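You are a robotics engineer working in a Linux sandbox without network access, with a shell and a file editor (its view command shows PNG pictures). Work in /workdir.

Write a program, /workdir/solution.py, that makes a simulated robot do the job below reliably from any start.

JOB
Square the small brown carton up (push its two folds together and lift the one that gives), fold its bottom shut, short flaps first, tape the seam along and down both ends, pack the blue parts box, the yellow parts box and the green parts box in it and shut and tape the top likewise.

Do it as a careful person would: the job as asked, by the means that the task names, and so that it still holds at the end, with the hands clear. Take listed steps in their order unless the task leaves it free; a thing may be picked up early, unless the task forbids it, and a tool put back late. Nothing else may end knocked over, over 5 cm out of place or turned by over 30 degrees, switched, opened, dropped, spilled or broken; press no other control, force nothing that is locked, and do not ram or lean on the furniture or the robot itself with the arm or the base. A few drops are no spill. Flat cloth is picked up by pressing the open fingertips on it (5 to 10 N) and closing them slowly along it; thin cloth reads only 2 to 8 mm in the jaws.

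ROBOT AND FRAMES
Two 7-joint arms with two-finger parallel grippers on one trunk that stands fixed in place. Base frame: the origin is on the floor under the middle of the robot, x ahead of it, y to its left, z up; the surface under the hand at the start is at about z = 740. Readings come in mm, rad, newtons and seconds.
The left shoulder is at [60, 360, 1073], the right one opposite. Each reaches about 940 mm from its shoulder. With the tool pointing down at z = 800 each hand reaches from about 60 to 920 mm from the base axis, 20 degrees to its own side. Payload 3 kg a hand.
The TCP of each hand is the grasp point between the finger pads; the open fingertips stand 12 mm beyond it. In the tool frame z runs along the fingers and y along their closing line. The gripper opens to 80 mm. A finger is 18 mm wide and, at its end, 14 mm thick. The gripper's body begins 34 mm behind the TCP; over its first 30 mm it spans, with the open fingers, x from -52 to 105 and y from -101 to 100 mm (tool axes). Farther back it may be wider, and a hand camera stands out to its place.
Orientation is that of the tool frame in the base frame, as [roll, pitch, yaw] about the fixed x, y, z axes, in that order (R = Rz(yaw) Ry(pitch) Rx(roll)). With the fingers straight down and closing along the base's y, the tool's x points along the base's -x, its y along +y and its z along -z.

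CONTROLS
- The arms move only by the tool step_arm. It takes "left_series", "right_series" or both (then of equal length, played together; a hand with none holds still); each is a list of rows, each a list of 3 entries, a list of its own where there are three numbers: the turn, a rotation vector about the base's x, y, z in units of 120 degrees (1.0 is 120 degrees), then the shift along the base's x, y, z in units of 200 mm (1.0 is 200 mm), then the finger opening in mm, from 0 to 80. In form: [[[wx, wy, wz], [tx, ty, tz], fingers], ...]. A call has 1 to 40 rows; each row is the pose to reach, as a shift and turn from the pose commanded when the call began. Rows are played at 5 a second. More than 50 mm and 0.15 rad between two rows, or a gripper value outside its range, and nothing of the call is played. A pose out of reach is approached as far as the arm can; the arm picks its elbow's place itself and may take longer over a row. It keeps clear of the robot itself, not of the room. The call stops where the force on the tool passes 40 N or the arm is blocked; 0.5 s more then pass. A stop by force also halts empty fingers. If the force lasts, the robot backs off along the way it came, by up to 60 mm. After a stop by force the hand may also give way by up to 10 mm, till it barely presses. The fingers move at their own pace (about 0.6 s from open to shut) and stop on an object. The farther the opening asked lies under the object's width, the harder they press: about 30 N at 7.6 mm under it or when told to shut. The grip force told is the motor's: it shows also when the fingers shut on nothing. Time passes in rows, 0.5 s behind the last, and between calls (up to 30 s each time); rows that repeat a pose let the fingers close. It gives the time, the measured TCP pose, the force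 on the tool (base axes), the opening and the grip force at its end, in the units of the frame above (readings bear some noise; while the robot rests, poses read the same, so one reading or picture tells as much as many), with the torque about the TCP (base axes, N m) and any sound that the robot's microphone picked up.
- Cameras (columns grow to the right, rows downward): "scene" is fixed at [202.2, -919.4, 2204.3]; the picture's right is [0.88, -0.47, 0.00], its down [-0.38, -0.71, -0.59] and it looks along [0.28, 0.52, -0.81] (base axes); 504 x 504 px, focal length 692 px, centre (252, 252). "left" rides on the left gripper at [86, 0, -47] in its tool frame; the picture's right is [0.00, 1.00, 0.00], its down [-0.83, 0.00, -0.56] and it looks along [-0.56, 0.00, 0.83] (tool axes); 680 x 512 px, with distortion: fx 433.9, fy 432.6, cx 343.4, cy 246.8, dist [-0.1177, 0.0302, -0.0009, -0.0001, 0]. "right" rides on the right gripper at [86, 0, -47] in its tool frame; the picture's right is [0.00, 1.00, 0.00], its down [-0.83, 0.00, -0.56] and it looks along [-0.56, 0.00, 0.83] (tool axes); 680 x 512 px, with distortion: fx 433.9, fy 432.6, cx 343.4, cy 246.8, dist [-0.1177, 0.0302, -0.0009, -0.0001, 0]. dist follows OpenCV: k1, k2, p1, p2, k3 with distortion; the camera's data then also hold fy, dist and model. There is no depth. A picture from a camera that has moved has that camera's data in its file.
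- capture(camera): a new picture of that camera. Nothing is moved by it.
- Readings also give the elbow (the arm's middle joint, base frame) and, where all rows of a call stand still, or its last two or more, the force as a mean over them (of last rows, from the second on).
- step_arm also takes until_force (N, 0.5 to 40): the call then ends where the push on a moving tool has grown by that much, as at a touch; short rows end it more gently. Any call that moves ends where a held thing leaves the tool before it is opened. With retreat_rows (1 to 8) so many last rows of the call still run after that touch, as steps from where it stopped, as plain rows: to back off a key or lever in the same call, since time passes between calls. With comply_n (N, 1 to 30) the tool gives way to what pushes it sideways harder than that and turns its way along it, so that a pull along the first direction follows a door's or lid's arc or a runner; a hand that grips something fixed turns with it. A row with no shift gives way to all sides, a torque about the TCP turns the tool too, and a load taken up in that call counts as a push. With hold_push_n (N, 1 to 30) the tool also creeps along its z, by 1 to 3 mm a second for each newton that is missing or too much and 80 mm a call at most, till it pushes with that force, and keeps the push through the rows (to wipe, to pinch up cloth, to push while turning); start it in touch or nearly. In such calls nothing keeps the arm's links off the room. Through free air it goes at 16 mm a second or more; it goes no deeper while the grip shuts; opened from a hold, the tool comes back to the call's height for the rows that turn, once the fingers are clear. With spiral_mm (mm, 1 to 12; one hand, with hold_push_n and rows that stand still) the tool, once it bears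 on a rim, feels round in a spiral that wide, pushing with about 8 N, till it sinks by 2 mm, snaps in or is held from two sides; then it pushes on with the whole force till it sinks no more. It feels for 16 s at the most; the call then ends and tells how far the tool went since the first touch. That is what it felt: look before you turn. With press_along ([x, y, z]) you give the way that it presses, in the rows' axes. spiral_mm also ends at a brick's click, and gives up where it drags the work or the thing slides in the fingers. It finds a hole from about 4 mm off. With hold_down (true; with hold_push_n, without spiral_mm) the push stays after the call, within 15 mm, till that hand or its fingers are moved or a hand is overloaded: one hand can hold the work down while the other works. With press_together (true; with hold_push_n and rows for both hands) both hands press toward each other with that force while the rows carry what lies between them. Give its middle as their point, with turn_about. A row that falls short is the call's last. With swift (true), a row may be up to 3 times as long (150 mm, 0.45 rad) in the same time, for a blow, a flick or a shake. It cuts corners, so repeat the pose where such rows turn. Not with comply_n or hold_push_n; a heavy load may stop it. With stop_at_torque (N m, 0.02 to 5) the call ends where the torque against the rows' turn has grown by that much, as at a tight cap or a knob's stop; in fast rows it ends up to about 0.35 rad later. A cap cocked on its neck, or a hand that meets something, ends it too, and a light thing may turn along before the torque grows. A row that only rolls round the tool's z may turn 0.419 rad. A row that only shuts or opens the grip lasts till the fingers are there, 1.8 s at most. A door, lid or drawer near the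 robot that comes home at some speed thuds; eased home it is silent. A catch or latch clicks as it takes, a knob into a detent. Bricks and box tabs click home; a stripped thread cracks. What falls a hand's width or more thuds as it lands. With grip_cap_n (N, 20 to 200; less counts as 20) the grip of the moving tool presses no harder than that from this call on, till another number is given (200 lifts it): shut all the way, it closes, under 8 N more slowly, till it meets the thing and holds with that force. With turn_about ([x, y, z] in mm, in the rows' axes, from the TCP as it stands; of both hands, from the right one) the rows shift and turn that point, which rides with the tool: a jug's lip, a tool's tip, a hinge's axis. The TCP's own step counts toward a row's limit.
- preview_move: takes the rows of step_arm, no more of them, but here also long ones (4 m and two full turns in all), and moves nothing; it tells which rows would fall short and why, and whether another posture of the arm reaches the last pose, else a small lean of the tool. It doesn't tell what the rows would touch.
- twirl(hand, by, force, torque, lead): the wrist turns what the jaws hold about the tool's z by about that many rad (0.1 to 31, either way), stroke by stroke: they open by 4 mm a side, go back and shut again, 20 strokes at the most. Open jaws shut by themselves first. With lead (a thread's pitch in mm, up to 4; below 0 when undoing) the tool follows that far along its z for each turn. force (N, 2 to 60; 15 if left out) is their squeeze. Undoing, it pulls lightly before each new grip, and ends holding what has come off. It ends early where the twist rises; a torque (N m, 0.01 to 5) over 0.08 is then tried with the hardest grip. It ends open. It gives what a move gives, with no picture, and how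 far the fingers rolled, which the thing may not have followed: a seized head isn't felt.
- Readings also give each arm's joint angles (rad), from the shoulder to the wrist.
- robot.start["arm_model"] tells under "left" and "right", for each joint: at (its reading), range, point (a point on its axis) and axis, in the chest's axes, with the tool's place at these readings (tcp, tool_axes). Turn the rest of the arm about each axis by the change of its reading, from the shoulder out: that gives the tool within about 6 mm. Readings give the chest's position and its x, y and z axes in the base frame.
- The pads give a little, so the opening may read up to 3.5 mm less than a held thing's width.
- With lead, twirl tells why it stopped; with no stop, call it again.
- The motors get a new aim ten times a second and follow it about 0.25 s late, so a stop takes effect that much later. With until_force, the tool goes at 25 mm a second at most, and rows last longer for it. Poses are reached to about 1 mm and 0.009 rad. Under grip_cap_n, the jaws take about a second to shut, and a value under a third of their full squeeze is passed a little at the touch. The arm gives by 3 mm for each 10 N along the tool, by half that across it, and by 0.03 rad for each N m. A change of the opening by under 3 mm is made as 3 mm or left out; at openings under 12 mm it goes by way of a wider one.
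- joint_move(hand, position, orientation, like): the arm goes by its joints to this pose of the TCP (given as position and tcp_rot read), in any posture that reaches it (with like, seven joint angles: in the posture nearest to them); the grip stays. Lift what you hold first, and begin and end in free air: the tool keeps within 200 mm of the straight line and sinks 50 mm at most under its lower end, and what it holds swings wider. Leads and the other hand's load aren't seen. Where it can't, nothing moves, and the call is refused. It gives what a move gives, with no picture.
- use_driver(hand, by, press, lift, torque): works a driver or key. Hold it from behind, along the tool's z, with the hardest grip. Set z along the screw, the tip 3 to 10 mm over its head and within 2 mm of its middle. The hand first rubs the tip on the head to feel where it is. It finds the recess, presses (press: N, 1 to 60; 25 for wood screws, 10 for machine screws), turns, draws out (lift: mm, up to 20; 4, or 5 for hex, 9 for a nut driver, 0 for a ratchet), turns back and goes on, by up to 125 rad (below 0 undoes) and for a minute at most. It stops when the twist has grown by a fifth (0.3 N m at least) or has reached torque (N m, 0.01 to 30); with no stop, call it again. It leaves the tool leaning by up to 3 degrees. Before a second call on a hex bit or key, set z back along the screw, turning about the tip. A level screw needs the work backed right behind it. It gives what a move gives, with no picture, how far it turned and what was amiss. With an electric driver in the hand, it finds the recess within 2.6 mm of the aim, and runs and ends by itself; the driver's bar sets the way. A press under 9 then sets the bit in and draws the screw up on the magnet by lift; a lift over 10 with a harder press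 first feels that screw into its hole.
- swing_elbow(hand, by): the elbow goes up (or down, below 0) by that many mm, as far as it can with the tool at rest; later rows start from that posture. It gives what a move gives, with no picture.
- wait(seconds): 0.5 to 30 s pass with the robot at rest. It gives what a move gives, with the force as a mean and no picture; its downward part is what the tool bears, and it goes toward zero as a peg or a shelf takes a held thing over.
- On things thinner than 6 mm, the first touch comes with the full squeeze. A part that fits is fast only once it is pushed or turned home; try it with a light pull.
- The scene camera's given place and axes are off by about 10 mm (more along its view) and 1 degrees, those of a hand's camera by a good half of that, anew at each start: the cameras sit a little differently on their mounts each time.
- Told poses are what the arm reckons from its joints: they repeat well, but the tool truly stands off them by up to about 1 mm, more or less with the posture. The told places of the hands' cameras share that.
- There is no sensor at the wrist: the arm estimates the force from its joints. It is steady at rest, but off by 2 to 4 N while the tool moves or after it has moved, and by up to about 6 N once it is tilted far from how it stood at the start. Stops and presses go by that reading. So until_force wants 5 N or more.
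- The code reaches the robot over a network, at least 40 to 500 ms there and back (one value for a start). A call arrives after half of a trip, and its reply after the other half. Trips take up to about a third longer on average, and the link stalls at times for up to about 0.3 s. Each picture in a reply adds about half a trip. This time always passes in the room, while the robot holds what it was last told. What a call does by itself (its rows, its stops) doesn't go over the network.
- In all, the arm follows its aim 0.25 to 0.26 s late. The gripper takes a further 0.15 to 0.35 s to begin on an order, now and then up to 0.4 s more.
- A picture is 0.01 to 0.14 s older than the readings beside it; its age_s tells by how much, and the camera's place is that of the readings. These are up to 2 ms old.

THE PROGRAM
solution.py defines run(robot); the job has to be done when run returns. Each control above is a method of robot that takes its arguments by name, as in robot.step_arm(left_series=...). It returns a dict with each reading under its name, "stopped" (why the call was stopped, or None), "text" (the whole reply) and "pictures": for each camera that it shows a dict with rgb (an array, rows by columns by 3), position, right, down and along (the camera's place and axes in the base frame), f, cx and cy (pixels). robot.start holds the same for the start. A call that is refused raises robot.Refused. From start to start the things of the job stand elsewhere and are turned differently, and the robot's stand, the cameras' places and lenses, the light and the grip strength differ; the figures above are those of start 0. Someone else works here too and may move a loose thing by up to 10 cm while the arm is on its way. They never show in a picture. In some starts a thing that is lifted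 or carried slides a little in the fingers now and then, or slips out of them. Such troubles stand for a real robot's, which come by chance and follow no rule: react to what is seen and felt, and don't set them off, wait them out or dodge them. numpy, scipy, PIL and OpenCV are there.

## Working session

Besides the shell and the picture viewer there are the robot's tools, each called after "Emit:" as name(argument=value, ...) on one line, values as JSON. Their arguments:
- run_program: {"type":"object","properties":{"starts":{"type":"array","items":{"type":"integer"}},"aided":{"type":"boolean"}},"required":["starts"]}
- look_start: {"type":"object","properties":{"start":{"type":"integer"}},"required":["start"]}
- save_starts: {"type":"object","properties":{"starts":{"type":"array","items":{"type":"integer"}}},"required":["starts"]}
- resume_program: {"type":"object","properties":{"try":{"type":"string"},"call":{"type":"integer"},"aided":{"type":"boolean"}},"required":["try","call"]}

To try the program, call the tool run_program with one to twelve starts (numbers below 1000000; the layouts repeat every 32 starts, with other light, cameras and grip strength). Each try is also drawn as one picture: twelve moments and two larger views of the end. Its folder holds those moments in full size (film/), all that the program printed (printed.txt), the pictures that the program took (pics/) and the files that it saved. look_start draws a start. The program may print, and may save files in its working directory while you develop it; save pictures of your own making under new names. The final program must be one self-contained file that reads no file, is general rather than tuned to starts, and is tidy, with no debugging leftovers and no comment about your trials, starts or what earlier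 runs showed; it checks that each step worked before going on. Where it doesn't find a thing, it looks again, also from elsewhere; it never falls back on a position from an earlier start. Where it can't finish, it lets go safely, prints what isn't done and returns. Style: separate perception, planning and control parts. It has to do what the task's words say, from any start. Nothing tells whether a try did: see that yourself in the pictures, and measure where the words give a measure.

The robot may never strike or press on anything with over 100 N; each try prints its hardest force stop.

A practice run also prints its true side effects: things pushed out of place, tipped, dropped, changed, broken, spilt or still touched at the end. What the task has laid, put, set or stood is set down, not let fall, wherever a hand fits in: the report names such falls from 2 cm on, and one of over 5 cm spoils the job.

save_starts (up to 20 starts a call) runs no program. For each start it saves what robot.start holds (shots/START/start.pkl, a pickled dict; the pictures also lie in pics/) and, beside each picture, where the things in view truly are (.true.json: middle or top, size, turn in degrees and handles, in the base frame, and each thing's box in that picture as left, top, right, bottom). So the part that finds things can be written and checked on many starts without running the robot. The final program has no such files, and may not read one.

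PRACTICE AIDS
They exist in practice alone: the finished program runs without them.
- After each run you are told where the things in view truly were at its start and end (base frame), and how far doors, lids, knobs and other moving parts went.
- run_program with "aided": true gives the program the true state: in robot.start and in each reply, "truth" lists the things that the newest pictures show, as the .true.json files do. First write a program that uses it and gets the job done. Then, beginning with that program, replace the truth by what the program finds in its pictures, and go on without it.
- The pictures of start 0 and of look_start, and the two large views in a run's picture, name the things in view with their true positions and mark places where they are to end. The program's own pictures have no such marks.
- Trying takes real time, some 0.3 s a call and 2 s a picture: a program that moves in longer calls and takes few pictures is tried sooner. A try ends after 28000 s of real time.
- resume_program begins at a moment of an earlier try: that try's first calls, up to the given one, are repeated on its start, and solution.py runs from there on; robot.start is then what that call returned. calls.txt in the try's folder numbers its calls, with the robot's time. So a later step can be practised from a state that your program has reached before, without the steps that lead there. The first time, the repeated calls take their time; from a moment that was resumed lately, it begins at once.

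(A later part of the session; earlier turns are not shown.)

```bash
cd /workdir; cat src/4_plan.py
```

```text
# ======================================================================================
# Planning
# ======================================================================================

SHOULDERS = {'left': vec(60, 360, 0), 'right': vec(60, -360, 0)}
SHOULDER_HEIGHT, ARM_LENGTH, WRIST_BEHIND, WRIST_BESIDE = 1073.0, 716.0, 207.0, 88.0
# How far from its shoulder a hand works with ease on the table.
UPRIGHT_REACH, LEANING_REACH = 778.0, 850.0
STATION_XY, STATION_YAW = (670.0, -210.0), 80.0
PARKED = {'left': Pose((480, 380, 1080), spin=-20), 'right': Pose((450, -560, 1080))}
PARKED_JOINTS = {'left': (0.0, -0.39, -0.04, 2.46, -0.02, 1.08, -0.38),
                 'right': (-0.47, -0.34, 0.0, 2.41, 0.0, 1.07, -0.47)}

# Poses of the left and the right hand from which the whole table is seen, and shifts of them for another look.
SURVEY = [(Pose((500, 110, 1080)), Pose((500, -260, 1080))),
          (Pose((560, 40, 1030), spin=25), Pose((520, -520, 1080), spin=10)),
          (Pose((520, 280, 1070), spin=-30), Pose((600, -340, 1040), spin=-50)),
          (Pose((640, 240, 1060), spin=-85), Pose((650, -520, 1060), spin=75)),
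          (Pose.leaning((690, 170, 1040), -30, 15, -140), Pose.leaning((720, -420, 1040), 20, 15, 135)),
          (Pose.leaning((690, 90, 1050), 0, 34, -180), Pose.leaning((690, -300, 1050), 0, 34, 180))]
SURVEY_SHIFTS = (vec(0, 0, 0), vec(-30, -90, 30), vec(-10, 90, 10))


def within_reach(hand, pose, shifts):
    """Whether the arm gets to a pose that is moved by each of these shifts."""
    axis = pose.R[:, 2]
    back = SHOULDERS[hand] + SHOULDER_HEIGHT * Z - (pose.p + shifts - WRIST_BEHIND * axis)
    return np.hypot(back @ axis, np.linalg.norm(np.cross(back, axis), axis=-1) - WRIST_BESIDE) < ARM_LENGTH


def station(rim, opening=88, flaps=(0, 0, 0, 0)):
    return Carton((*STATION_XY, rim), STATION_YAW, opening, flaps)


def headroom(carton):
    """The height from which on a hand, and a parts box in it, pass over the carton."""
    if carton.p[2] == TABLE:
        return TABLE + 160 + 90 * sin(carton.opening)
    return carton.p[2] + 155


# The gun as discs (middle, radius, height), and where the right hand comes near it (x, y, height of its underside).
GUN_DISCS = [(GUN_HUB, 58, 54), (vec(178, -33, 0), 16, 54)] + [(x * X, 10, 43) for x in range(-114, 14, 12)]
SQUARING_ZONES = [((-95, 115), (-345, -280), 50), ((-20, 40), (-422, -345), 45), ((-30, 50), (-335, -290), 0)]
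CLAMP_ZONES = [((-200, -80), (-35, 35), 20)]


def gun_room(gun, frame, zones):
    """How much room the lying gun leaves to some zones of a frame."""
    gaps = []
    for (middle, radius, height), (x, y, underside) in itertools.product(GUN_DISCS, zones):
        if height > underside:
            spot, (low, high) = frame.local(gun.points(middle))[:2], np.transpose([x, y])
            gaps.append(np.linalg.norm(spot - np.clip(spot, low, high)) - radius)
    return min(gaps)


def gun_in_reach(gun):
    """The place nearest to the gun's at which the right hand can take it from straight above."""
    out = (gun.p - SHOULDERS['right']) * (1, 1, 0)
    excess = np.linalg.norm(out) - UPRIGHT_REACH
    return gun if excess < 0 else Gun(gun.p - (excess + 14) * unit(out), gun.yaw, gun.tipped)


def gun_rest(home):
    """Where to keep the gun while it is needed: near its home, in reach, and clear of turning the carton over."""
    places = [gun_in_reach(Gun(home.p - aside * Y, home.yaw)) for aside in range(0, 121, 15)]
    return next((place for place in places if gun_room(place, station(RIM_UPRIGHT), CLAMP_ZONES) > 15), places[-1])


def handle_pose(gun, back, above=0.0):
    """The right hand's pose on the gun's handle, `back` from the usual place."""
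    return gun.pose(gun.tilt @ (-back * X) + above * Z)


GUN_OVER_BRINK = Gun((BRINK + 57, -498), 20, 2)


class Righting:
    """The right hand's ways to roll a tipped gun back by a quarter turn and to leave it, and how it should lie then.

    From an edge the gun soon drops onto its plate by itself. From its back it has to be rolled all the way, by
    the end of its handle and out over the brink, where the hand has room to go level and to let the handle down.
    """

    def __init__(self, gun, rest):
        side, on_back = int(np.sign(gun.tipped)), gun.tipped == 2
        self.back, most, let_down = (95, 90, 30) if on_back else (45, 36, 0)
        start = GUN_OVER_BRINK if on_back else Gun(rest.points((0, 45 - 30 * side, 0)), rest.yaw, side)
        pivot = vec(0, GUN_PLATE * side, TABLE - start.p[2])
        arm = start.local(handle_pose(start, self.back).p) - pivot
        self.way = [start.pose(pivot + turn(-angle * side * X) @ arm + angle / 5 * Z, -90 * side, angle)
                    for angle in range(0, most + 1, 6)]
        low = self.way[-1] + -let_down * Z
        self.way_off = [low, low + -70 * low.R[:, 2]]
        self.end = Gun(start.points((0, pivot[1] - side * pivot[2], 0)), start.yaw, gun.tipped - side)


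def squaring_place(flat, gun):
    """Where the flat carton has to lie: its bottom flaps out over the table's edge, its right fold clear of the gun."""
    hinge = flat.points((-WALL_HEIGHT / 2, LEFT_FOLD, 0))[0]
    if 570 < hinge < 600 and abs(flat.yaw) < 7 and -310 < flat.p[1] < 20 and gun_room(gun, flat, SQUARING_ZONES) > 7:
        return flat
    places = [Frame((588 + WALL_HEIGHT / 2, y, TABLE), 0) for y in range(-300, 11, 10)]
    crowding = lambda place: max(16 - gun_room(gun, place, SQUARING_ZONES), 0)
    return min(places, key=lambda place: abs(place.p[1] - flat.p[1]) + 20 * crowding(place))


def beyond(start, goal, extra):
    """A frame a little past the goal, to make up for what the arm and the fingertips give."""
    turning = np.clip(goal.yaw - start.yaw, -1, 1)
    return Frame(goal.p + extra * unit(goal.p - start.p), goal.yaw + 0.4 * extra * turning)


def slide_pose(flat, above):
    """The right hand's pose with its open fingers on the middle of the flat carton."""
    return flat.pose((0, -85, 13.3 + above), by=TIP)


# The tube is opened slowly at first, and a little past square, since it springs back.
SQUARING_ANGLES = (3, 4, 5, 6.5, 8, 10, 12, *range(15, 94, 3), 95, 92, 89.5)


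def squaring_pose(flat, angle):
    """The right hand's pose that keeps the right fold pressed in while the tube is open by `angle`."""
    inward = np.interp(angle, [2, 8, 12, 30, 41, 60, 90], [15, 15, 11, 11, 6, 5, 5])
    down = np.interp(angle, [2, 41, 90], [3.3, 4, 7])
    return flat.pose((10, -131 - SHORT_WALL * cos(angle) + inward, 18.9 + SHORT_WALL * sin(angle) - down), spin=90)


def stop_pose(flat, angle):
    """The left hand's pose that backs the left fold, giving room to the rising wall."""
    room = max(0, np.interp(angle, [60, 90], [43, 48]) - 49 / np.tan(np.radians(angle)))
    return flat.pose((-10, LEFT_FOLD + 6 + room, np.interp(angle, [50, 60], [13.4, 15])), -90, 1.5, -90)


def prop_pose(lying, angle, clear=0.0):
    """The left hand's pose that folds the lying tube's left bottom flap in by `angle`."""
    hinge = vec(-WALL_HEIGHT / 2, HALF_LENGTH, 61)
    face = hinge + 60 * vec(-cos(angle), -sin(angle), 0) + clear * vec(-sin(angle), cos(angle), 0)
    return lying.pose(face + 14 * Y, 0, 86, -180, by=TIP)


def pinch_pose(centre, pitch, yaw, back=0.0):
    """The left hand's pose on the back bottom flap of a tube that is pitched from standing to lying."""
    grasp = vec(HALF_WIDTH, 50, WALL_HEIGHT / 2 + LONG_HINGE + FLAP - 23 + back)
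    return Pose.leaning(centre + turn(yaw * Z) @ turn(-pitch * Y) @ grasp, yaw, pitch, yaw - 90)


def watch_pose(carton, hand):
    """A pose from which the hand's camera sees the standing carton's flaps and one of its long walls."""
    return carton.pose((280, 20, 210), -180, 70, 0) if hand == 'left' else carton.pose((-135, 0, 265), 0, 55, -180)


def short_flap_pose(carton, end, angle, above=0.0):
    """The right hand's pose with its shut fingers on the edge of a short flap."""
    if angle <= 90:
        reach = FLAP + above - np.interp(angle, [15, 40, 60], [4, 1, 0])
        along, up = reach * sin(angle), reach * cos(angle) + CARD / 2 * sin(angle)
    else:
        along, up = (FLAP - 14) * sin(angle) + 14, (FLAP - 14) * cos(angle) + CARD / 2
    return carton.pose((-25, end * (HALF_LENGTH - along), up), 0, 10, -180, by=TIP_FAR_SIDE)


def short_hold_pose(carton, up):
    """The right hand's pose with an open finger on each short flap, leaning clear of the left long flap."""
    return carton.pose((-11, 0, up + CARD / 2), 0, 28, -180, by=TIP_FAR_SIDE)


def long_flap_pose(carton, side, angle, above=0.0):
    """The left hand's pose with its shut fingers on the edge of a long flap, at the near end."""
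    reach = FLAP + above - np.interp(angle, [15, 40, 60], [5, 2, 0])
    across = HALF_WIDTH - (reach - 4) * sin(angle)
    up = LONG_HINGE + reach * cos(angle) + CARD / 2 * sin(angle)
    return carton.pose((side * across, 95, up), -90, 70, -270, by=TIP_FAR_SIDE)


def long_hold_pose(carton, up):
    """The left hand's pose with an open finger on each long flap, at the near end."""
    return carton.pose((0, 88, up + LONG_HINGE + CARD / 2), -90, 70, -270, by=TIP_FAR_SIDE)


def side_hold_pose(carton, up):
    """The left hand's pose on the shut left flap, beside the way of the gun."""
    return carton.pose((62, 30, up + LONG_HINGE + CARD / 2), -180, 55, -180, by=TIP_CAMERA_SIDE)


# The right hand's poses with the gun: where it waits, and its ways to the carton and from it.
GUN_WAITS = Pose((580, -500, 1000))
GUN_COMES, GUN_LEAVES = Pose.leaning((680, -420, 1120), 80, 60, -55), Pose.leaning((520, -440, 1130), 80, 50, -70)
# The roller's way: its middle along the seam and up, and the slope of the gun's handle. It leads
# up the far wall, along the seam and down the near wall, and swings wide of the two corners.
# On the walls it goes ever deeper, which keeps the push up as the handle turns in the jaws.
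TAPE_START = (-158, -62, 86)
UP_FAR_WALL = [(-128, -62, 86), (-121, -34, 86), (-116, -6, 86)]
OVER_FAR_CORNER = [(-134, -1, 87), (-134, 14, 89), (-126, 22, 90), (-114, 22, 90), (-114, 15, 90)]
SEAM_MIDDLE, SEAM_END = (0, 15, 90), (121, 15, 90)
OVER_NEAR_CORNER = [(131, 21, 88), (144, 19, 80), (146, 10, 45), (144, -2, 30)]
DOWN_NEAR_WALL = [(130, -4, 22), (127, -30, 22), (124, -54, 22)]
TEAR_OFF = [(160, -56, 45), (215, -40, 72)]
# How far the arm gives when the roller bears on the seam as it should.
SEAM_GIVE = 5.6
# The most that the hand leans to make up for a gun that has sagged in the fingers.
MOST_SAG = 15.0


class GunHold:
    """How the gun sits in the right hand: how wide its handle looked when it was taken, its sag and its shift."""

    def __init__(self, widths, along):
        self.widths, self.sag, self.shift = widths, 0.0, along * X

    def hand_poses(self, *poses):
        """The poses that bring the gun to where these would, if it sat just as it should."""
        axes = [pose.R @ turn(-self.sag * Y) for pose in poses]
        return [Pose.from_matrix(pose.p - R @ self.shift, R, pose.spin) for pose, R in zip(poses, axes)]


SEAM_SPOTS = np.array([(0, y, LONG_HINGE + CARD) for y in range(-110, 111, 10)], float)


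def tail_spots(end):
    return np.array([(0, end * (HALF_LENGTH + CARD / 2), -down) for down in range(8, 45, 4)], float)


def tail_view_way(carton, end):
    """The right hand's way to where its camera sees the tape on an end wall."""
    if end > 0:
        return [Pose((600, -400, 1100), spin=20), Pose((470, -220, 1080)),
                carton.pose((0, HALF_LENGTH + 84, 50), -90, 25, -90)]
    return [Pose((640, -380, 1100), spin=40), carton.pose((0, -HALF_LENGTH, 140), spin=90),
            carton.pose((0, -HALF_LENGTH, 36), spin=90)]


def gun_way(carton, marks):
    """The right hand's poses that take the gun's roller through these marks."""
    spots = [vec(*marks[0])]
    for a, b in zip(np.array(marks, float), np.array(marks[1:], float)):
        step = 4 if max(a[1], b[1]) < 10 else 7
        count = int(np.ceil(max(np.linalg.norm(b[:2] - a[:2]) / step, abs(b[2] - a[2]) / 4)))
        spots += list(np.linspace(a, b, count + 1)[1:])
    return [carton.pose((0, along, up), 0, 90, -90 - slope, by=ROLLER) for along, up, slope in spots]


CLAMP_DEPTH, CLAMP_LEAN, CLAMP_SQUEEZE = 75.0, 78.0, 9.0


def clamp_poses(centre, yaw, rolled, clear=-CLAMP_SQUEEZE, lean=CLAMP_LEAN):
    """Both hands' poses on the long walls of a carton that has been rolled over by `rolled`.

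    Leaning hands bear on the upper edges of their fingertips.
    """
    frame, wall = Frame(centre, yaw), HALF_WIDTH + CARD / 2 + clear
    by, up = (TIP, 0) if lean == 90 else (TIP_CAMERA_SIDE if rolled > 90 else TIP_FAR_SIDE, 9)
    return {'left': frame.pose((wall, 0, up), -180, lean, -180 + rolled, by=by),
            'right': frame.pose((-wall, 0, up), 0, lean, -rolled, by=by)}


def together(steps):
    return {hand: [step[hand] for step in steps] for hand in HANDS}


def raising_way(start, yaw, aloft, new_yaw):
    """The hands' ways that raise the clamped carton, coming level as they leave the table."""
    return together([clamp_poses(start + t * (aloft - start), yaw + t * (new_yaw - yaw), 0,
                                 lean=np.interp(t, [0.2, 1], [CLAMP_LEAN, 90])) for t in np.linspace(0, 1, 11)[1:]])


def rolling_way(aloft, yaw):
    return together([clamp_poses(aloft, yaw, rolled, lean=90) for rolled in range(5, 181, 5)])


def lowering_way(aloft, end, yaw):
    """The hands' ways that lower the carton once it is rolled over, leaning again to keep clear of the table."""
    return together([clamp_poses(aloft + t * (end - aloft), yaw, 180, lean=np.interp(t, [0, 0.7], [90, CLAMP_LEAN]))
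                     for t in np.linspace(0, 1, 13)[1:]])


GRASP_DEPTH, GRASP_OFFSET = 7.0, 7.0
HAND_MIDDLE = 26.5


def grasp_pose(box, spin, above=0.0):
    return Frame(box.p, spin).pose((GRASP_OFFSET, 0, box.size[2] - GRASP_DEPTH + above))


# How far along the seam, and with what roll, the hand gets to either end of the carton that it
# nearly fills. Rolled toward the far end, the forearm would soon meet the near flap.
PACKING = {1: (26.0, 14.0), -1: (-18.0, -3.0), 0: (0.0, 2.0)}


def packing_pose(carton, height, along, roll):
    """The right hand's pose in the open carton; `height` is over the table."""
    return carton.pose((HAND_MIDDLE, along, TABLE + height - carton.p[2]), 90, roll, 0)


def inside_view_pose(carton):
    return carton.pose((50, 0, 215), 180, 18, 0)


MIDDLE_SPIN = {'left': -59.0, 'right': 59.0}


def leaning_poses(hand, box, margins):
    """Poses with the shut fingers on top of a box, each as near to the robot as a margin from its edges allows.

    The hand leans away from its shoulder, no more than its fingertips still grip at.
    """
    out = (box.p - SHOULDERS[hand]) * (1, 1, 0)
    lean, half_turn = np.interp(np.linalg.norm(out), [740, 880, 920], [8, 42, 44]), np.copysign(180, MIDDLE_SPIN[hand])
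    for margin in margins:
        free = np.append(np.maximum(box.size[:2] / 2 - margin, 0), 0)
        spot = Frame(box.points(np.clip(-150 * unit(out) @ box.R, -free, free)), heading(out))
        yield spot.pose(box.size[2] * Z, 0, lean, half_turn, by=TIP_FAR_SIDE)


def upright_poses(hand, box, spots):
    """Poses with the shut fingers straight down on these spots of a box's top, with any spin."""
    middle = heading(box.p - SHOULDERS[hand]) + MIDDLE_SPIN[hand]
    for spot, spin in itertools.product(spots, sorted(range(-140, 141, 10), key=abs)):
        yield Pose(box.points(spot) + box.size[2] * Z + TIP, spin=middle + spin)


def firm_drag_poses(hand, box):
    """The poses that drag a box surely, the handiest first."""
    yield from leaning_poses(hand, box, np.linspace(box.size[:2] / 2, (17, 22), 9))
    yield from upright_poses(hand, box, [(0, 0, 0)])


def edge_drag_poses(hand, box):
    """The poses for a box that is all but out of reach, or close by the carton. It may come only a little way."""
    yield from leaning_poses(hand, box, np.linspace((15, 19), (3, 3), 9))
    for share in np.linspace(0.2, 1, 5):
        yield from upright_poses(hand, box, share * rectangle(*box.size[:2] / 2 - 4))


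STEP_COSTS, DRAG_ROOM = vec(0, 1, 2, 5, 6), 7.0
HAND_OUTLINE = np.array([(x, side * y, 0) for x, y in ((-105, 30), (-70, 30), (-29, 102), (29, 102), (52, 45), (0, 60))
                         for side in (1, -1)], float)
LEANING_OUTLINE = np.array([(x, y, 0) for x in (-20, 60, 140, 220) for y in (-102, 0, 102)], float)
FINGER_MARKS = np.array([(x, side * y, 0) for x in (-16, 0, 16) for y in (35, 46) for side in (1, -1)], float)


class Room:
    """How far places on the table are from a set of outlines."""

    def __init__(self, outlines, taken=None):
        self.distance = map_distances(outlines, taken)

    def around(self, places, yaws, shape):
        """The room left round the points of a shape that is put at each place with each yaw."""
        c, s = cos(yaws)[..., None], sin(yaws)[..., None]
        turned = np.stack([c * shape[:, 0] - s * shape[:, 1], s * shape[:, 0] + c * shape[:, 1]], -1)
        cells = np.clip(map_cells(places[..., None, :2] + turned), 0, np.subtract(MAP_SHAPE, 1))
        return self.distance[cells[..., 0], cells[..., 1]].min(-1)


class BoxPlanner:
    """Finds the fewest drags and lifts that get the parts boxes to where the hands can take them.

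    `lying` and `standing` are the outlines of what is low and what is tall on the table now,
    `needed` those of the room that later steps need, and `later` that of the carton to be packed.
    """

    def __init__(self, clutter, lying, standing, needed, later):
        behind = rectangle((905, 1200), 900)
        self.clutter, self.fixed, self.brink = clutter, [*lying, *standing], Room([rectangle((0, BRINK), 900)])
        self.tall, self.tall_later = Room([*standing, behind]), Room([later, behind])
        self.upright, self.upright_later = Room(standing), Room([later])
        self.needed, self.known = Room(needed), {}
        self.places = np.array([(x, y, TABLE) for x in range(584, 880, 12) for y in range(-150, 340, 12)], float)

    def spins(self, hand, places, yaws, tall):
        """The spin with which the hand can take a box from above; not a number where it cannot."""
        out = places - SHOULDERS[hand]
        middle = heading(out) + MIDDLE_SPIN[hand]
        first = middle + wrap(yaws - middle, 180)
        spins = np.full(np.shape(first), np.nan)
        for spin in (first - np.copysign(180, first - middle), first):
            fits = (abs(spin - middle) < 148) & (tall.around(places, spin, HAND_OUTLINE + GRASP_OFFSET * X) > 10)
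            spins = np.where(fits & (np.hypot(out[..., 0], out[..., 1]) < UPRIGHT_REACH), spin, spins)
        return spins

    def spin(self, hand, box):
        return float(self.spins(hand, box.p, np.array(box.yaw), self.tall))

    def drag_room(self, hand, pose, shifts):
        """The room that the hand has with this pose, moved by each of the shifts; none where it does not reach."""
        room, outline = (self.upright, LEANING_OUTLINE) if pose.swing.any() else (self.tall, HAND_OUTLINE)
        return within_reach(hand, pose, shifts) * room.around(pose.p + shifts, np.array(pose.spin), outline)

    def roomy_poses(self, poses, box):
        """For each hand that can have any of these poses on the box, the first with ample room or else the roomiest."""
        best = {hand: max(poses(hand, box), key=lambda pose: min(self.drag_room(hand, pose, 0), 25)) for hand in HANDS}
        return {hand: pose for hand, pose in best.items() if self.drag_room(hand, pose, 0) > DRAG_ROOM}

    def drag_poses(self, box):
        """The hands that can drag this box, each with its pose."""
        key = *box.p, box.yaw
            self.known[key] = self.roomy_poses(firm_drag_poses, box) or self.roomy_poses(edge_drag_poses, box)

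    def steps_left(self, places, yaws, size):
        """How many moves a box at each place needs before the right hand can pack it; over 2 if it cannot stay."""
        can = lambda hand, tall: ~np.isnan(self.spins(hand, places, yaws, tall))
        aside = self.needed.around(places, yaws, over_rectangle(*size[:2] / 2)) > 4
        out = (places - SHOULDERS['left'])[..., :2]
        near = np.linalg.norm(out, axis=-1) < LEANING_REACH
        near &= self.upright_later.around(places, heading(-out), LEANING_OUTLINE) > 15
        return np.select([aside & can('right', self.tall_later), aside & can('left', self.tall_later), aside & near,
                          can('left', self.tall) | can('right', self.tall)], [0, 1, 2, 3], 4)

    def room(self, boxes, colour):
        clutter = self.clutter & (Room([boxes[colour].outline()]).distance > 6)
        return Room(self.fixed + [box.outline() for other, box in boxes.items() if other != colour], clutter)

    def fingers_fit(self, boxes, colour):
        box = boxes[colour]
        others = Room([other.outline() for name, other in boxes.items() if name != colour], self.clutter)
        return others.around(box.p, np.array(box.yaw), FINGER_MARKS) > 4

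    def need(self, boxes, colour):
        box = boxes[colour]
        steps = int(self.steps_left(box.p, np.array(box.yaw), box.size))
        return steps if self.fingers_fit(boxes, colour) else max(steps, 2)

    def prospects(self, yaw, size):
        """For a box with this yaw at each of the places: the steps left, and the hands that can put it there."""
        key = round(yaw), size[1]
            yaws = np.full(len(self.places), yaw)
            shifted = [self.places + 8 * way for way in (X, -X, Y, -Y)]
            self.known[key] = (np.max([self.steps_left(places, yaws, size) for places in shifted], 0),
                               {hand: ~np.isnan(self.spins(hand, self.places, yaws, self.tall)) for hand in HANDS})

    def some_move(self, boxes, colour, liking):
        """The best move of one box, as (cost, kind, hand, the box afterwards), given a liking for one direction."""
        box, room, places = boxes[colour], self.room(boxes, colour), self.places
        outline = over_rectangle(*box.size[:2] / 2)
        takers = [hand for hand in HANDS if not np.isnan(self.spin(hand, box))]
        options = []
        if takers and self.fingers_fit(boxes, colour):
            options += [('lift', hand, yaw, self.prospects(yaw, box.size)[1][hand])
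                       for hand in takers for yaw in np.arange(0.0, 180, 30)]
        else:
            shifts = np.linspace(0.1, 1, 8)[:, None, None] * (places - box.p)
            squeeze = min(9, room.around(box.p, np.array(box.yaw), outline) - 3)
            free = room.around(box.p + shifts, np.array(box.yaw), outline).min(0) > max(squeeze, 1)
            options += [('drag', hand, box.yaw, free & (self.drag_room(hand, pose, shifts).min(0) > DRAG_ROOM))
                        for hand, pose in self.drag_poses(box).items()]
        found = []
        for kind, hand, yaw, fits in options:
            gaps = np.minimum(*(own.around(places, np.array(yaw), outline) for own in (room, self.brink)))
            cost = np.where(fits & (gaps > 11), np.interp(gaps, [11, 25, 45], [1.9, 1.25, 1]), np.inf)
            cramped = room.around(places, np.array(yaw), FINGER_MARKS) < 8
            rank = cost + STEP_COSTS[self.prospects(yaw, box.size)[0]] + cramped + (places - box.p) @ liking
            best = rank.argmin()
            found.append((rank[best], (cost[best], kind, hand, Box(places[best], yaw, box.size))))
        rank, move = min(found, key=lambda entry: entry[0], default=(np.inf, None))
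        return move if np.isfinite(rank) else None

    def plan(self, boxes, allowed):
        """Moves, as (colour, kind, hand, box), after which no box needs more steps than it is allowed."""
        dice, best, least = np.random.default_rng(0), None, 18.0
        for attempt in range(400):
            state, moves, spent = dict(boxes), [], 0.0
            for _ in range(12):
                needs = {colour: self.need(state, colour) for colour in state}
                over = [colour for colour, most in allowed.items() if needs[colour] > most]
                if not over and spent + 0.9 * sum(needs.values()) < least:
                    best, least = moves, spent + 0.9 * sum(needs.values())
                if not over or spent + len(over) > least:
                    break
                colour = dice.choice(over if dice.random() < 0.65 else list(state))
                move = self.some_move(state, colour, np.append(dice.normal(0, dice.choice([1 / 300, 1 / 60]), 2), 0))
                if move:
                    state[colour], spent = move[3], spent + move[0]
                    moves.append((colour, *move[1:]))
            if best is not None and attempt >= 20 * len(best):
                break
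        if best is None:
            raise DeadEnd('there is no way to get the parts boxes within reach')
        return best


def footprint(carton, margin):
    return carton.points(rectangle(HALF_WIDTH + margin, HALF_LENGTH + margin))


def clamp_room(carton):
    """The room beside the carton that the left hand needs to turn it over."""
    return carton.points(rectangle((HALF_WIDTH + 35, HALF_WIDTH + 112), 36))


def clearing_planner(clutter, flat, place):
    """The planner for the time when the carton still lies flat, and is to be squared up at `place`."""
    outline, carton = rectangle(138, (RIGHT_FOLD, LEFT_FOLD)), station(RIM_BOTTOM_UP)
    needed = [hull(flat.points(outline), place.points(outline)), place.points(rectangle((-250, 25), (0, 190))),
              place.points(rectangle((0, 150), (0, 150))), footprint(carton, 30),
              clamp_room(carton.moved((-5, -14, 0)))]
    return BoxPlanner(clutter, [flat.points(outline)], [], needed, footprint(carton, 8))


def turning_planner(clutter, carton):
    goal = station(RIM_UPRIGHT)
    needed = [clamp_room(carton), hull(footprint(carton, 15), footprint(goal, 15))]
    return BoxPlanner(clutter, [], [footprint(carton, 4)], needed, footprint(goal, 8))


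def packing_planner(clutter, carton):
    return BoxPlanner(clutter, [], [footprint(carton, 4)], [], footprint(carton, 4))
```

```bash
cd /workdir; sed -n 1,360p src/5_job.py
```

```text
# ======================================================================================
# The job
# ======================================================================================

SHUT = dict.fromkeys(range(4), 90)
PATIENCE, MOST_STEPS = 12, 90


class Job:
    """Does whichever step the carton's state calls for. Each step ends with a look at what it has done."""

    def __init__(self, robot):
        self.arms = Arms(robot)
        self.eyes = Eyes(robot, self.arms)
        self.carton = self.gun = self.gun_home = self.gun_hold = self.clutter = None
        self.boxes, self.taped, self.just_taped = dict.fromkeys(COLOURS), set(), False
        # Whether all things have to be found anew, and the step that puts down what is held.
        self.unsure, self.put_down = True, None

    def run(self):
        patience = PATIENCE
        for _ in range(MOST_STEPS):
            step = self.next_step()
            if step is None or patience <= 0:
                break
            try:
                step()
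            except Exception as trouble:
                self.note(step, trouble)
                patience -= getattr(trouble, 'weight', 1)
                self.let_go()
        self.let_go()
        left = self.not_done()
        print('Not done: ' + '; '.join(left) + '.' if left else 'Done.')

    def next_step(self):
        if self.put_down:
            return self.put_down
        if self.unsure:
            return self.look_round
        if self.gun.tipped:
            return self.right_gun
        if self.just_taped:
            return self.inspect_tape
        rim, flaps = self.carton.p[2], self.carton.flaps
        if rim == TABLE:
            return self.square_up if self.carton.opening < 65 else self.stand_up
        if rim == RIM_UPRIGHT and self.boxes:
            return self.pack
        if rim in self.taped:
            if not self.gun_is_in_place():
                return self.return_gun
            return self.turn_over if rim == RIM_BOTTOM_UP else None
        if min(flaps[1::2]) < 52 and max(flaps[::2]) < 25:
            return self.fold_short
        return self.fold_long if min(flaps[::2]) < 25 else self.tape_seam

    def not_done(self):
        steps = {'squaring the carton up': self.carton is not None and self.carton.opening > 65,
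                 'shutting and taping its bottom': RIM_BOTTOM_UP in self.taped,
                 **{f'packing the {colour} parts box': colour not in self.boxes for colour in COLOURS},
                 'shutting and taping its top': RIM_UPRIGHT in self.taped,
                 'putting the tape gun back': self.gun_is_in_place()}
        return [step for step, done in steps.items() if not done]

    def note(self, step, trouble):
        """Tell what went wrong. All things have to be found anew, and what has slipped out need not be put down."""
        print(f'Trouble in {step.__name__}: {trouble}.')
        self.unsure = True
        if isinstance(trouble, Slip):
            self.put_down = None

    def let_go(self):
        """Put down what is held and take both hands out of the way."""
        withdrawals = [functools.partial(self.withdraw, hand) for hand in HANDS[::-1]]
        for action in filter(None, [self.put_down, *withdrawals]):
            try:
                action()
            except Exception as trouble:
                self.note(self.let_go, trouble)

    def withdraw(self, hand):
        here = self.arms.aim[hand]
        if here.p[2] < self.headroom():
            on_top = self.carton is not None and TABLE < self.carton.p[2] < here.p[2] + 15
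            self.arms.move(**{hand: here + 50 * (Z if on_top else -here.R[:, 2])}, step=15)
        self.park(hand)

    # ---- Getting about ----

    def headroom(self):
        return headroom(self.carton) if self.carton else TABLE + 160

    def high_way(self, hand, pose):
        here = self.arms.aim[hand]
        return [here + max(self.headroom() - here.p[2], 0) * Z, pose + max(self.headroom() - pose.p[2], 0) * Z, pose]

    def park(self, *hands):
        """Take hands out of the way. An arm that has wound itself up goes the rest of the way by its joints."""
        arms = self.arms
        away = [hand for hand in hands if np.linalg.norm(arms.aim[hand].p - PARKED[hand].p) > 10]
        if away:
            with contextlib.suppress(OutOfReach):
                arms.move(**{hand: self.high_way(hand, PARKED[hand]) for hand in away})
        for hand in hands:
            arms.take_posture(hand, PARKED[hand], PARKED_JOINTS[hand])

    def hover(self, hand, pose):
        """Bring a hand over its work by a high way, with the other one parked."""
        self.park(HANDS[1 - HANDS.index(hand)])
        self.arms.move(**{hand: self.high_way(hand, pose)})

    def turned_like(self, hand, pose):
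        here = self.arms.aim[hand]
        return abs(here.spin - pose.spin) < 30 and np.linalg.norm(here.swing - pose.swing) < 50

    # ---- Looking ----

    def look_round(self):
        """Find all things anew, from further places if need be."""
        views, raised = [], 0 if self.carton is None else 80
        for shift in SURVEY_SHIFTS:
            for left, right in SURVEY:
                self.arms.move(left=left + (shift + raised * Z), right=right + (shift + raised * Z), rest=1)
                views += self.eyes.look(*HANDS)
            views = self.eyes.checked(views)
            carton = find_carton(views, self.carton, RIM_BOTTOM_UP in self.taped)
            gun = self.gun and gun_near(views, self.gun)[1] or find_gun(views)
            if carton and carton.p[2] == RIM_UPRIGHT and self.boxes:
                self.carton = carton
                self.hover('right', inside_view_pose(carton))
                self.look_inside()
            boxes = {colour: box and box_near(views, colour, box)[1] or find_box(views, colour)
                     for colour, box in self.boxes.items()}
            missing = [name for name, thing in {'carton': carton, 'tape gun': gun, **boxes}.items() if thing is None]
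            if not missing:
                break
        else:
            raise DeadEnd('not found: ' + ', '.join(missing))
        self.carton, self.gun, self.boxes, self.unsure = carton, gun, boxes, False
        self.gun_home = self.gun_home or gun
        if self.clutter is None:
            known = [carton_model(TABLE)(*carton_values(carton))]
            known += [box_blocks(box.size, *box.p[:2], box.yaw) for box in boxes.values()]
            self.clutter = map_clutter(views, np.concatenate(known))
        self.park(*HANDS)

    def look_inside(self):
        """Strike the parts boxes that lie in the carton off those that are still to be packed."""
        views = self.eyes.look('right')
        self.boxes = {colour: box for colour, box in self.boxes.items() if not lies_in(views, colour, self.carton)}

    def see_carton(self, *hands, guess=None, load=()):
        carton = fit_carton(self.eyes.look(*hands, load=load), guess or self.carton)[1]
        if carton is None:
            raise Trouble('the carton is not as it should be')
        self.carton = carton
        return carton

    def check_carton(self, *hands):
        if not carton_stays(self.eyes.look(*hands), self.carton):
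            raise Trouble('the carton has moved')

    def watch(self, *hands):
        """Bring hands to where their cameras see the standing carton."""
        ways = {}
        for hand in hands:
            pose = watch_pose(self.carton, hand)
            if self.turned_like(hand, pose):
                ways[hand] = self.high_way(hand, pose)[::2]
            else:
                self.park(hand)
                ways[hand] = [Pose((560, 230, 1130), spin=-20), pose] if hand == 'left' else [pose]
        self.arms.move(**ways)

    def see_box(self, hand, colour):
        """Look at a parts box again. True if it lies where it was taken to be."""
        box = self.boxes[colour]
        found = box_near(self.eyes.look(hand), colour, box)[1]
        if found is None:
            self.arms.move(**{hand: self.arms.aim[hand] + 120 * Z})
            found = box_near(self.eyes.look(hand), colour, box)[1]
        if found is None:
            raise Trouble(f'the {colour} parts box is not where it was')
        self.boxes[colour] = found
        return np.linalg.norm(found.p - box.p) < 10 and abs(wrap(found.yaw - box.yaw, 180)) < 12

    # ---- Squaring up ----

    def square_up(self):
        for extra in (6, 8, 11, 15, 20):
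            place = squaring_place(self.carton, self.gun)
            self.arrange(clearing_planner(self.clutter, self.carton, place), dict.fromkeys(COLOURS, 2))
            self.park(*HANDS)
            if place is self.carton:
                self.push_folds()
                return self.prop()
            self.slide_carton(place, extra)
        raise Trouble('the flat carton does not slide into place')

    def slide_carton(self, place, extra):
        arms, flat = self.arms, self.carton
        arms.move(left=Pose((500, flat.p[1] + 190, 1040), spin=-30), right=[80, slide_pose(flat, 250)])
        flat = self.see_carton(*HANDS)
        arms.move(right=slide_pose(flat, 25))
        self.check_carton('left')
        arms.move(right=slide_pose(flat, 10))
        arms.move(right=slide_pose(flat, -6), step=6, rest=1, touching=True)
        arms.move(right=slide_pose(beyond(flat, place, extra), -6), step=10, swing=2, rest=1, touching=True)
        arms.move(right=[slide_pose(place, 5), slide_pose(place, 250)])
        self.see_carton(*HANDS, guess=Carton(place.p, place.yaw, flat.opening))

    def push_folds(self):
        """Push the two folds together and lift the right one, which gives."""
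        arms, flat = self.arms, self.carton
        wide = lambda above: {'left': stop_pose(flat, flat.opening) + (11 * flat.R[:, 1] + above * Z),
                              'right': squaring_pose(flat, flat.opening) + (-26 * flat.R[:, 1] + above * Z)}
        arms.move(left=[12, wide(110)['left']], right=[30, wide(110)['right']])
        flat = self.see_carton(*HANDS)
        arms.move(**wide(30), step=20)
        self.check_carton(*HANDS)
        arms.move(**wide(8), step=11)
        arms.move(**wide(0), step=2.5)
        arms.move(left=stop_pose(flat, flat.opening), right=squaring_pose(flat, flat.opening),
                  step=4, rest=2, touching=True)
        angles = [angle for angle in SQUARING_ANGLES if angle > flat.opening]
        arms.move(left=[stop_pose(flat, angle) for angle in angles],
                  right=[squaring_pose(flat, angle) for angle in angles], touching=True)

    def prop(self):
        """Bend one short flap in while the right hand holds the tube square, so that it stays open."""
        arms, lying = self.arms, Carton(self.carton.p, self.carton.yaw, 89)
        arms.move(left=[lying.pose((-20, 200, 130), spin=-90), 0, lying.pose((-130, 200, 200), 20, 50, -130),
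                        lying.pose((-230, 90, 190), 0, 86, -180)])
        self.carton = lying
        lying = self.see_carton('left')
        arms.move(left=[prop_pose(lying, 0, 15) + vec(-50, 0, 60), prop_pose(lying, 0, 15)])
        arms.move(left=[prop_pose(lying, angle, -3) for angle in range(0, 91, 6)], step=6, rest=2, touching=True)
        arms.move(left=[prop_pose(lying, 60, 10), prop_pose(lying, 30, 25), lying.pose((-200, 80, 70), 0, 86, -180),
                        lying.pose((-230, 50, 190), 0, 88, -180)], step=20)
        corner = arms.aim['right']
        arms.move(right=[corner + 9 * Z, corner + vec(0, -15, 45)], step=5)
        arms.move(right=[80, lying.pose((-60, -220, 330), spin=55)])
        self.see_carton(*HANDS, guess=Carton(lying.p, lying.yaw, 85, (0, 42, 0, 0)))

    def stand_up(self):
        """Take the lying tube by its upper bottom flap and stand it on its top flaps."""
        arms, lying = self.arms, self.carton
        centre, yaw = lying.points((0, -SHORT_WALL / 2 * cos(lying.opening), HALF_WIDTH + CARD / 2)), lying.yaw
        arms.move(left=[40, lying.pose((-230, 50, 190), 0, 88, -180), pinch_pose(centre, 90, yaw, 50)],
                  right=lying.pose((-60, -220, 330), spin=55))
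        self.check_carton('right')
        arms.move(left=pinch_pose(centre, 90, yaw), step=15)
        self.put_down = self.release_flap
        if not 1.5 < arms.grip('left', 0) < 7:
            raise Trouble('the flap is not in the fingers')
        self.park('right')
        goal = station(RIM_BOTTOM_UP, 82, lying.flaps)
        aloft, middle = vec(560, -190, 935), goal.p - WALL_HEIGHT / 2 * Z
        way = [pinch_pose(centre + 70 * Z, 90, yaw), pinch_pose(aloft, 90, yaw)]
        way += [pinch_pose(aloft, 90 * (1 - t), yaw + (goal.yaw - yaw) * t) for t in np.linspace(0, 1, 22)]
        arms.move(left=way + [pinch_pose(middle + 50 * Z, 0, goal.yaw)], step=20)
        self.carton = goal
        arms.move(left=pinch_pose(middle + 28 * Z, 0, goal.yaw), step=8)
        self.release_flap()
        self.watch(*HANDS)
        self.see_carton(*HANDS)

    def release_flap(self):
        arms, self.put_down = self.arms, None
        if arms.gap('left') > 1.5:
            arms.move(left=arms.aim['left'] + -45 * Z, step=3, touching=True, until_force=5)
        arms.grip('left', 30)
        arms.move(left=arms.aim['left'] + -50 * arms.aim['left'].R[:, 2])

    # ---- Folding ----

    def fold_short(self):
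        """Bend a short flap well past shut, since it springs back."""
        arms, carton = self.arms, self.carton
        end = -1 if carton.flaps[SHORT_FLAP[-1]] < 52 else 1
        self.watch(*HANDS)
        arms.move(right=[0, short_flap_pose(carton, end, 0, 70), short_flap_pose(carton, end, 0, 15)])
        self.check_carton('left')
        arms.move(right=short_flap_pose(carton, end, 0), step=5, rest=1, touching=True)
        arms.move(right=[short_flap_pose(carton, end, angle) for angle in range(4, 121, 4)], rest=2, touching=True)
        arms.move(right=arms.aim['right'] + 140 * Z, step=15)
        arms.opening['right'] = 80
        self.watch(*HANDS)
        self.see_carton(*HANDS, guess=carton.with_flaps({SHORT_FLAP[end]: 75}))

    def bring_left(self, pose):
        """Bring the left hand to a pose over the carton's near end."""
        if not self.turned_like('left', pose):
            self.park('left')
            self.arms.move(left=[Pose((490, 120, 1100), spin=-20), Pose.leaning((470, 0, 1100), 20, 45, -120),
                                 long_flap_pose(self.carton, 1, 0, 40) + 70 * self.carton.R[:, 1]])
        self.arms.move(left=pose)

    def fold_long(self):
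        """Bend a long flap shut; the first one while the right hand holds the short flaps down."""
        arms, carton = self.arms, self.carton
        side = 1 if carton.flaps[LONG_FLAP[1]] < 25 else -1
        out = side * carton.R[:, 0]
        bend = lambda first, last: [long_flap_pose(carton, side, angle) for angle in range(first, last + 1, 3)]
        self.watch('right')
        arms.opening['left'] = 0
        self.bring_left(long_flap_pose(carton, side, 0, 35))
        self.check_carton('right')
        if side == 1:
            arms.move(right=[80, short_hold_pose(carton, 110)])
            arms.move(right=short_hold_pose(carton, -2), step=10, rest=1, touching=True)
        arms.move(left=long_flap_pose(carton, side, 0, 15))
        arms.move(left=long_flap_pose(carton, side, 0), step=5, rest=1, touching=True)
        arms.move(left=bend(3, 60), rest=1, touching=True)
        if side == 1:
            arms.move(right=[short_hold_pose(carton, 20) + -8 * out, short_hold_pose(carton, 130) + -20 * out], step=12)
        arms.move(left=bend(63, 90), rest=2, touching=True)
        pressed = arms.aim['left']
        arms.move(left=[pressed + (45 * Z + 15 * out), pressed + (110 * Z + 15 * out)], step=15)
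        self.watch('right')
        self.see_carton(*HANDS, guess=carton.with_flaps({LONG_FLAP[side]: 42, 1: 80, 3: 80}))

    # ---- Taping ----

    def tape_seam(self):
        arms, carton = self.arms, self.carton
        self.watch('right')
        arms.opening['left'] = 80
        self.bring_left(long_hold_pose(carton, 100))
        arms.move(left=long_hold_pose(carton, 75))
        arms.move(left=long_hold_pose(carton, -13), step=6, rest=2, touching=True)
        self.see_carton(*HANDS, guess=carton.with_flaps(SHUT))
        self.take_gun()
        self.lay_tape()
        self.put_gun()

    def find_gun_near(self, place):
        """The gun as the right hand's camera sees it near a place, from farther off if need be; or None."""
        found = gun_near(self.eyes.look('right'), place)[1]
        if found is None:
            self.arms.move(right=gun_in_reach(place).pose((-30, 0, 280)))
            views = self.eyes.look('right')
            found = gun_near(views, place)[1] or find_gun(views)
        return found

    def see_gun(self):
        """Look at the tape gun again. True if it lies where it was taken to be; if moved, it now belongs there."""
        gun, found = self.gun, self.find_gun_near(self.gun)
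        moved = np.inf if found is None else np.linalg.norm(found.p - gun.p)
        if moved > 20 and not gun.tipped:
            self.gun_home = found
        if found is None or found.tipped != gun.tipped:
            raise Trouble('the tape gun is not where it was')
        self.gun = found
        return moved < 8

    def grasp_gun(self, back):
```

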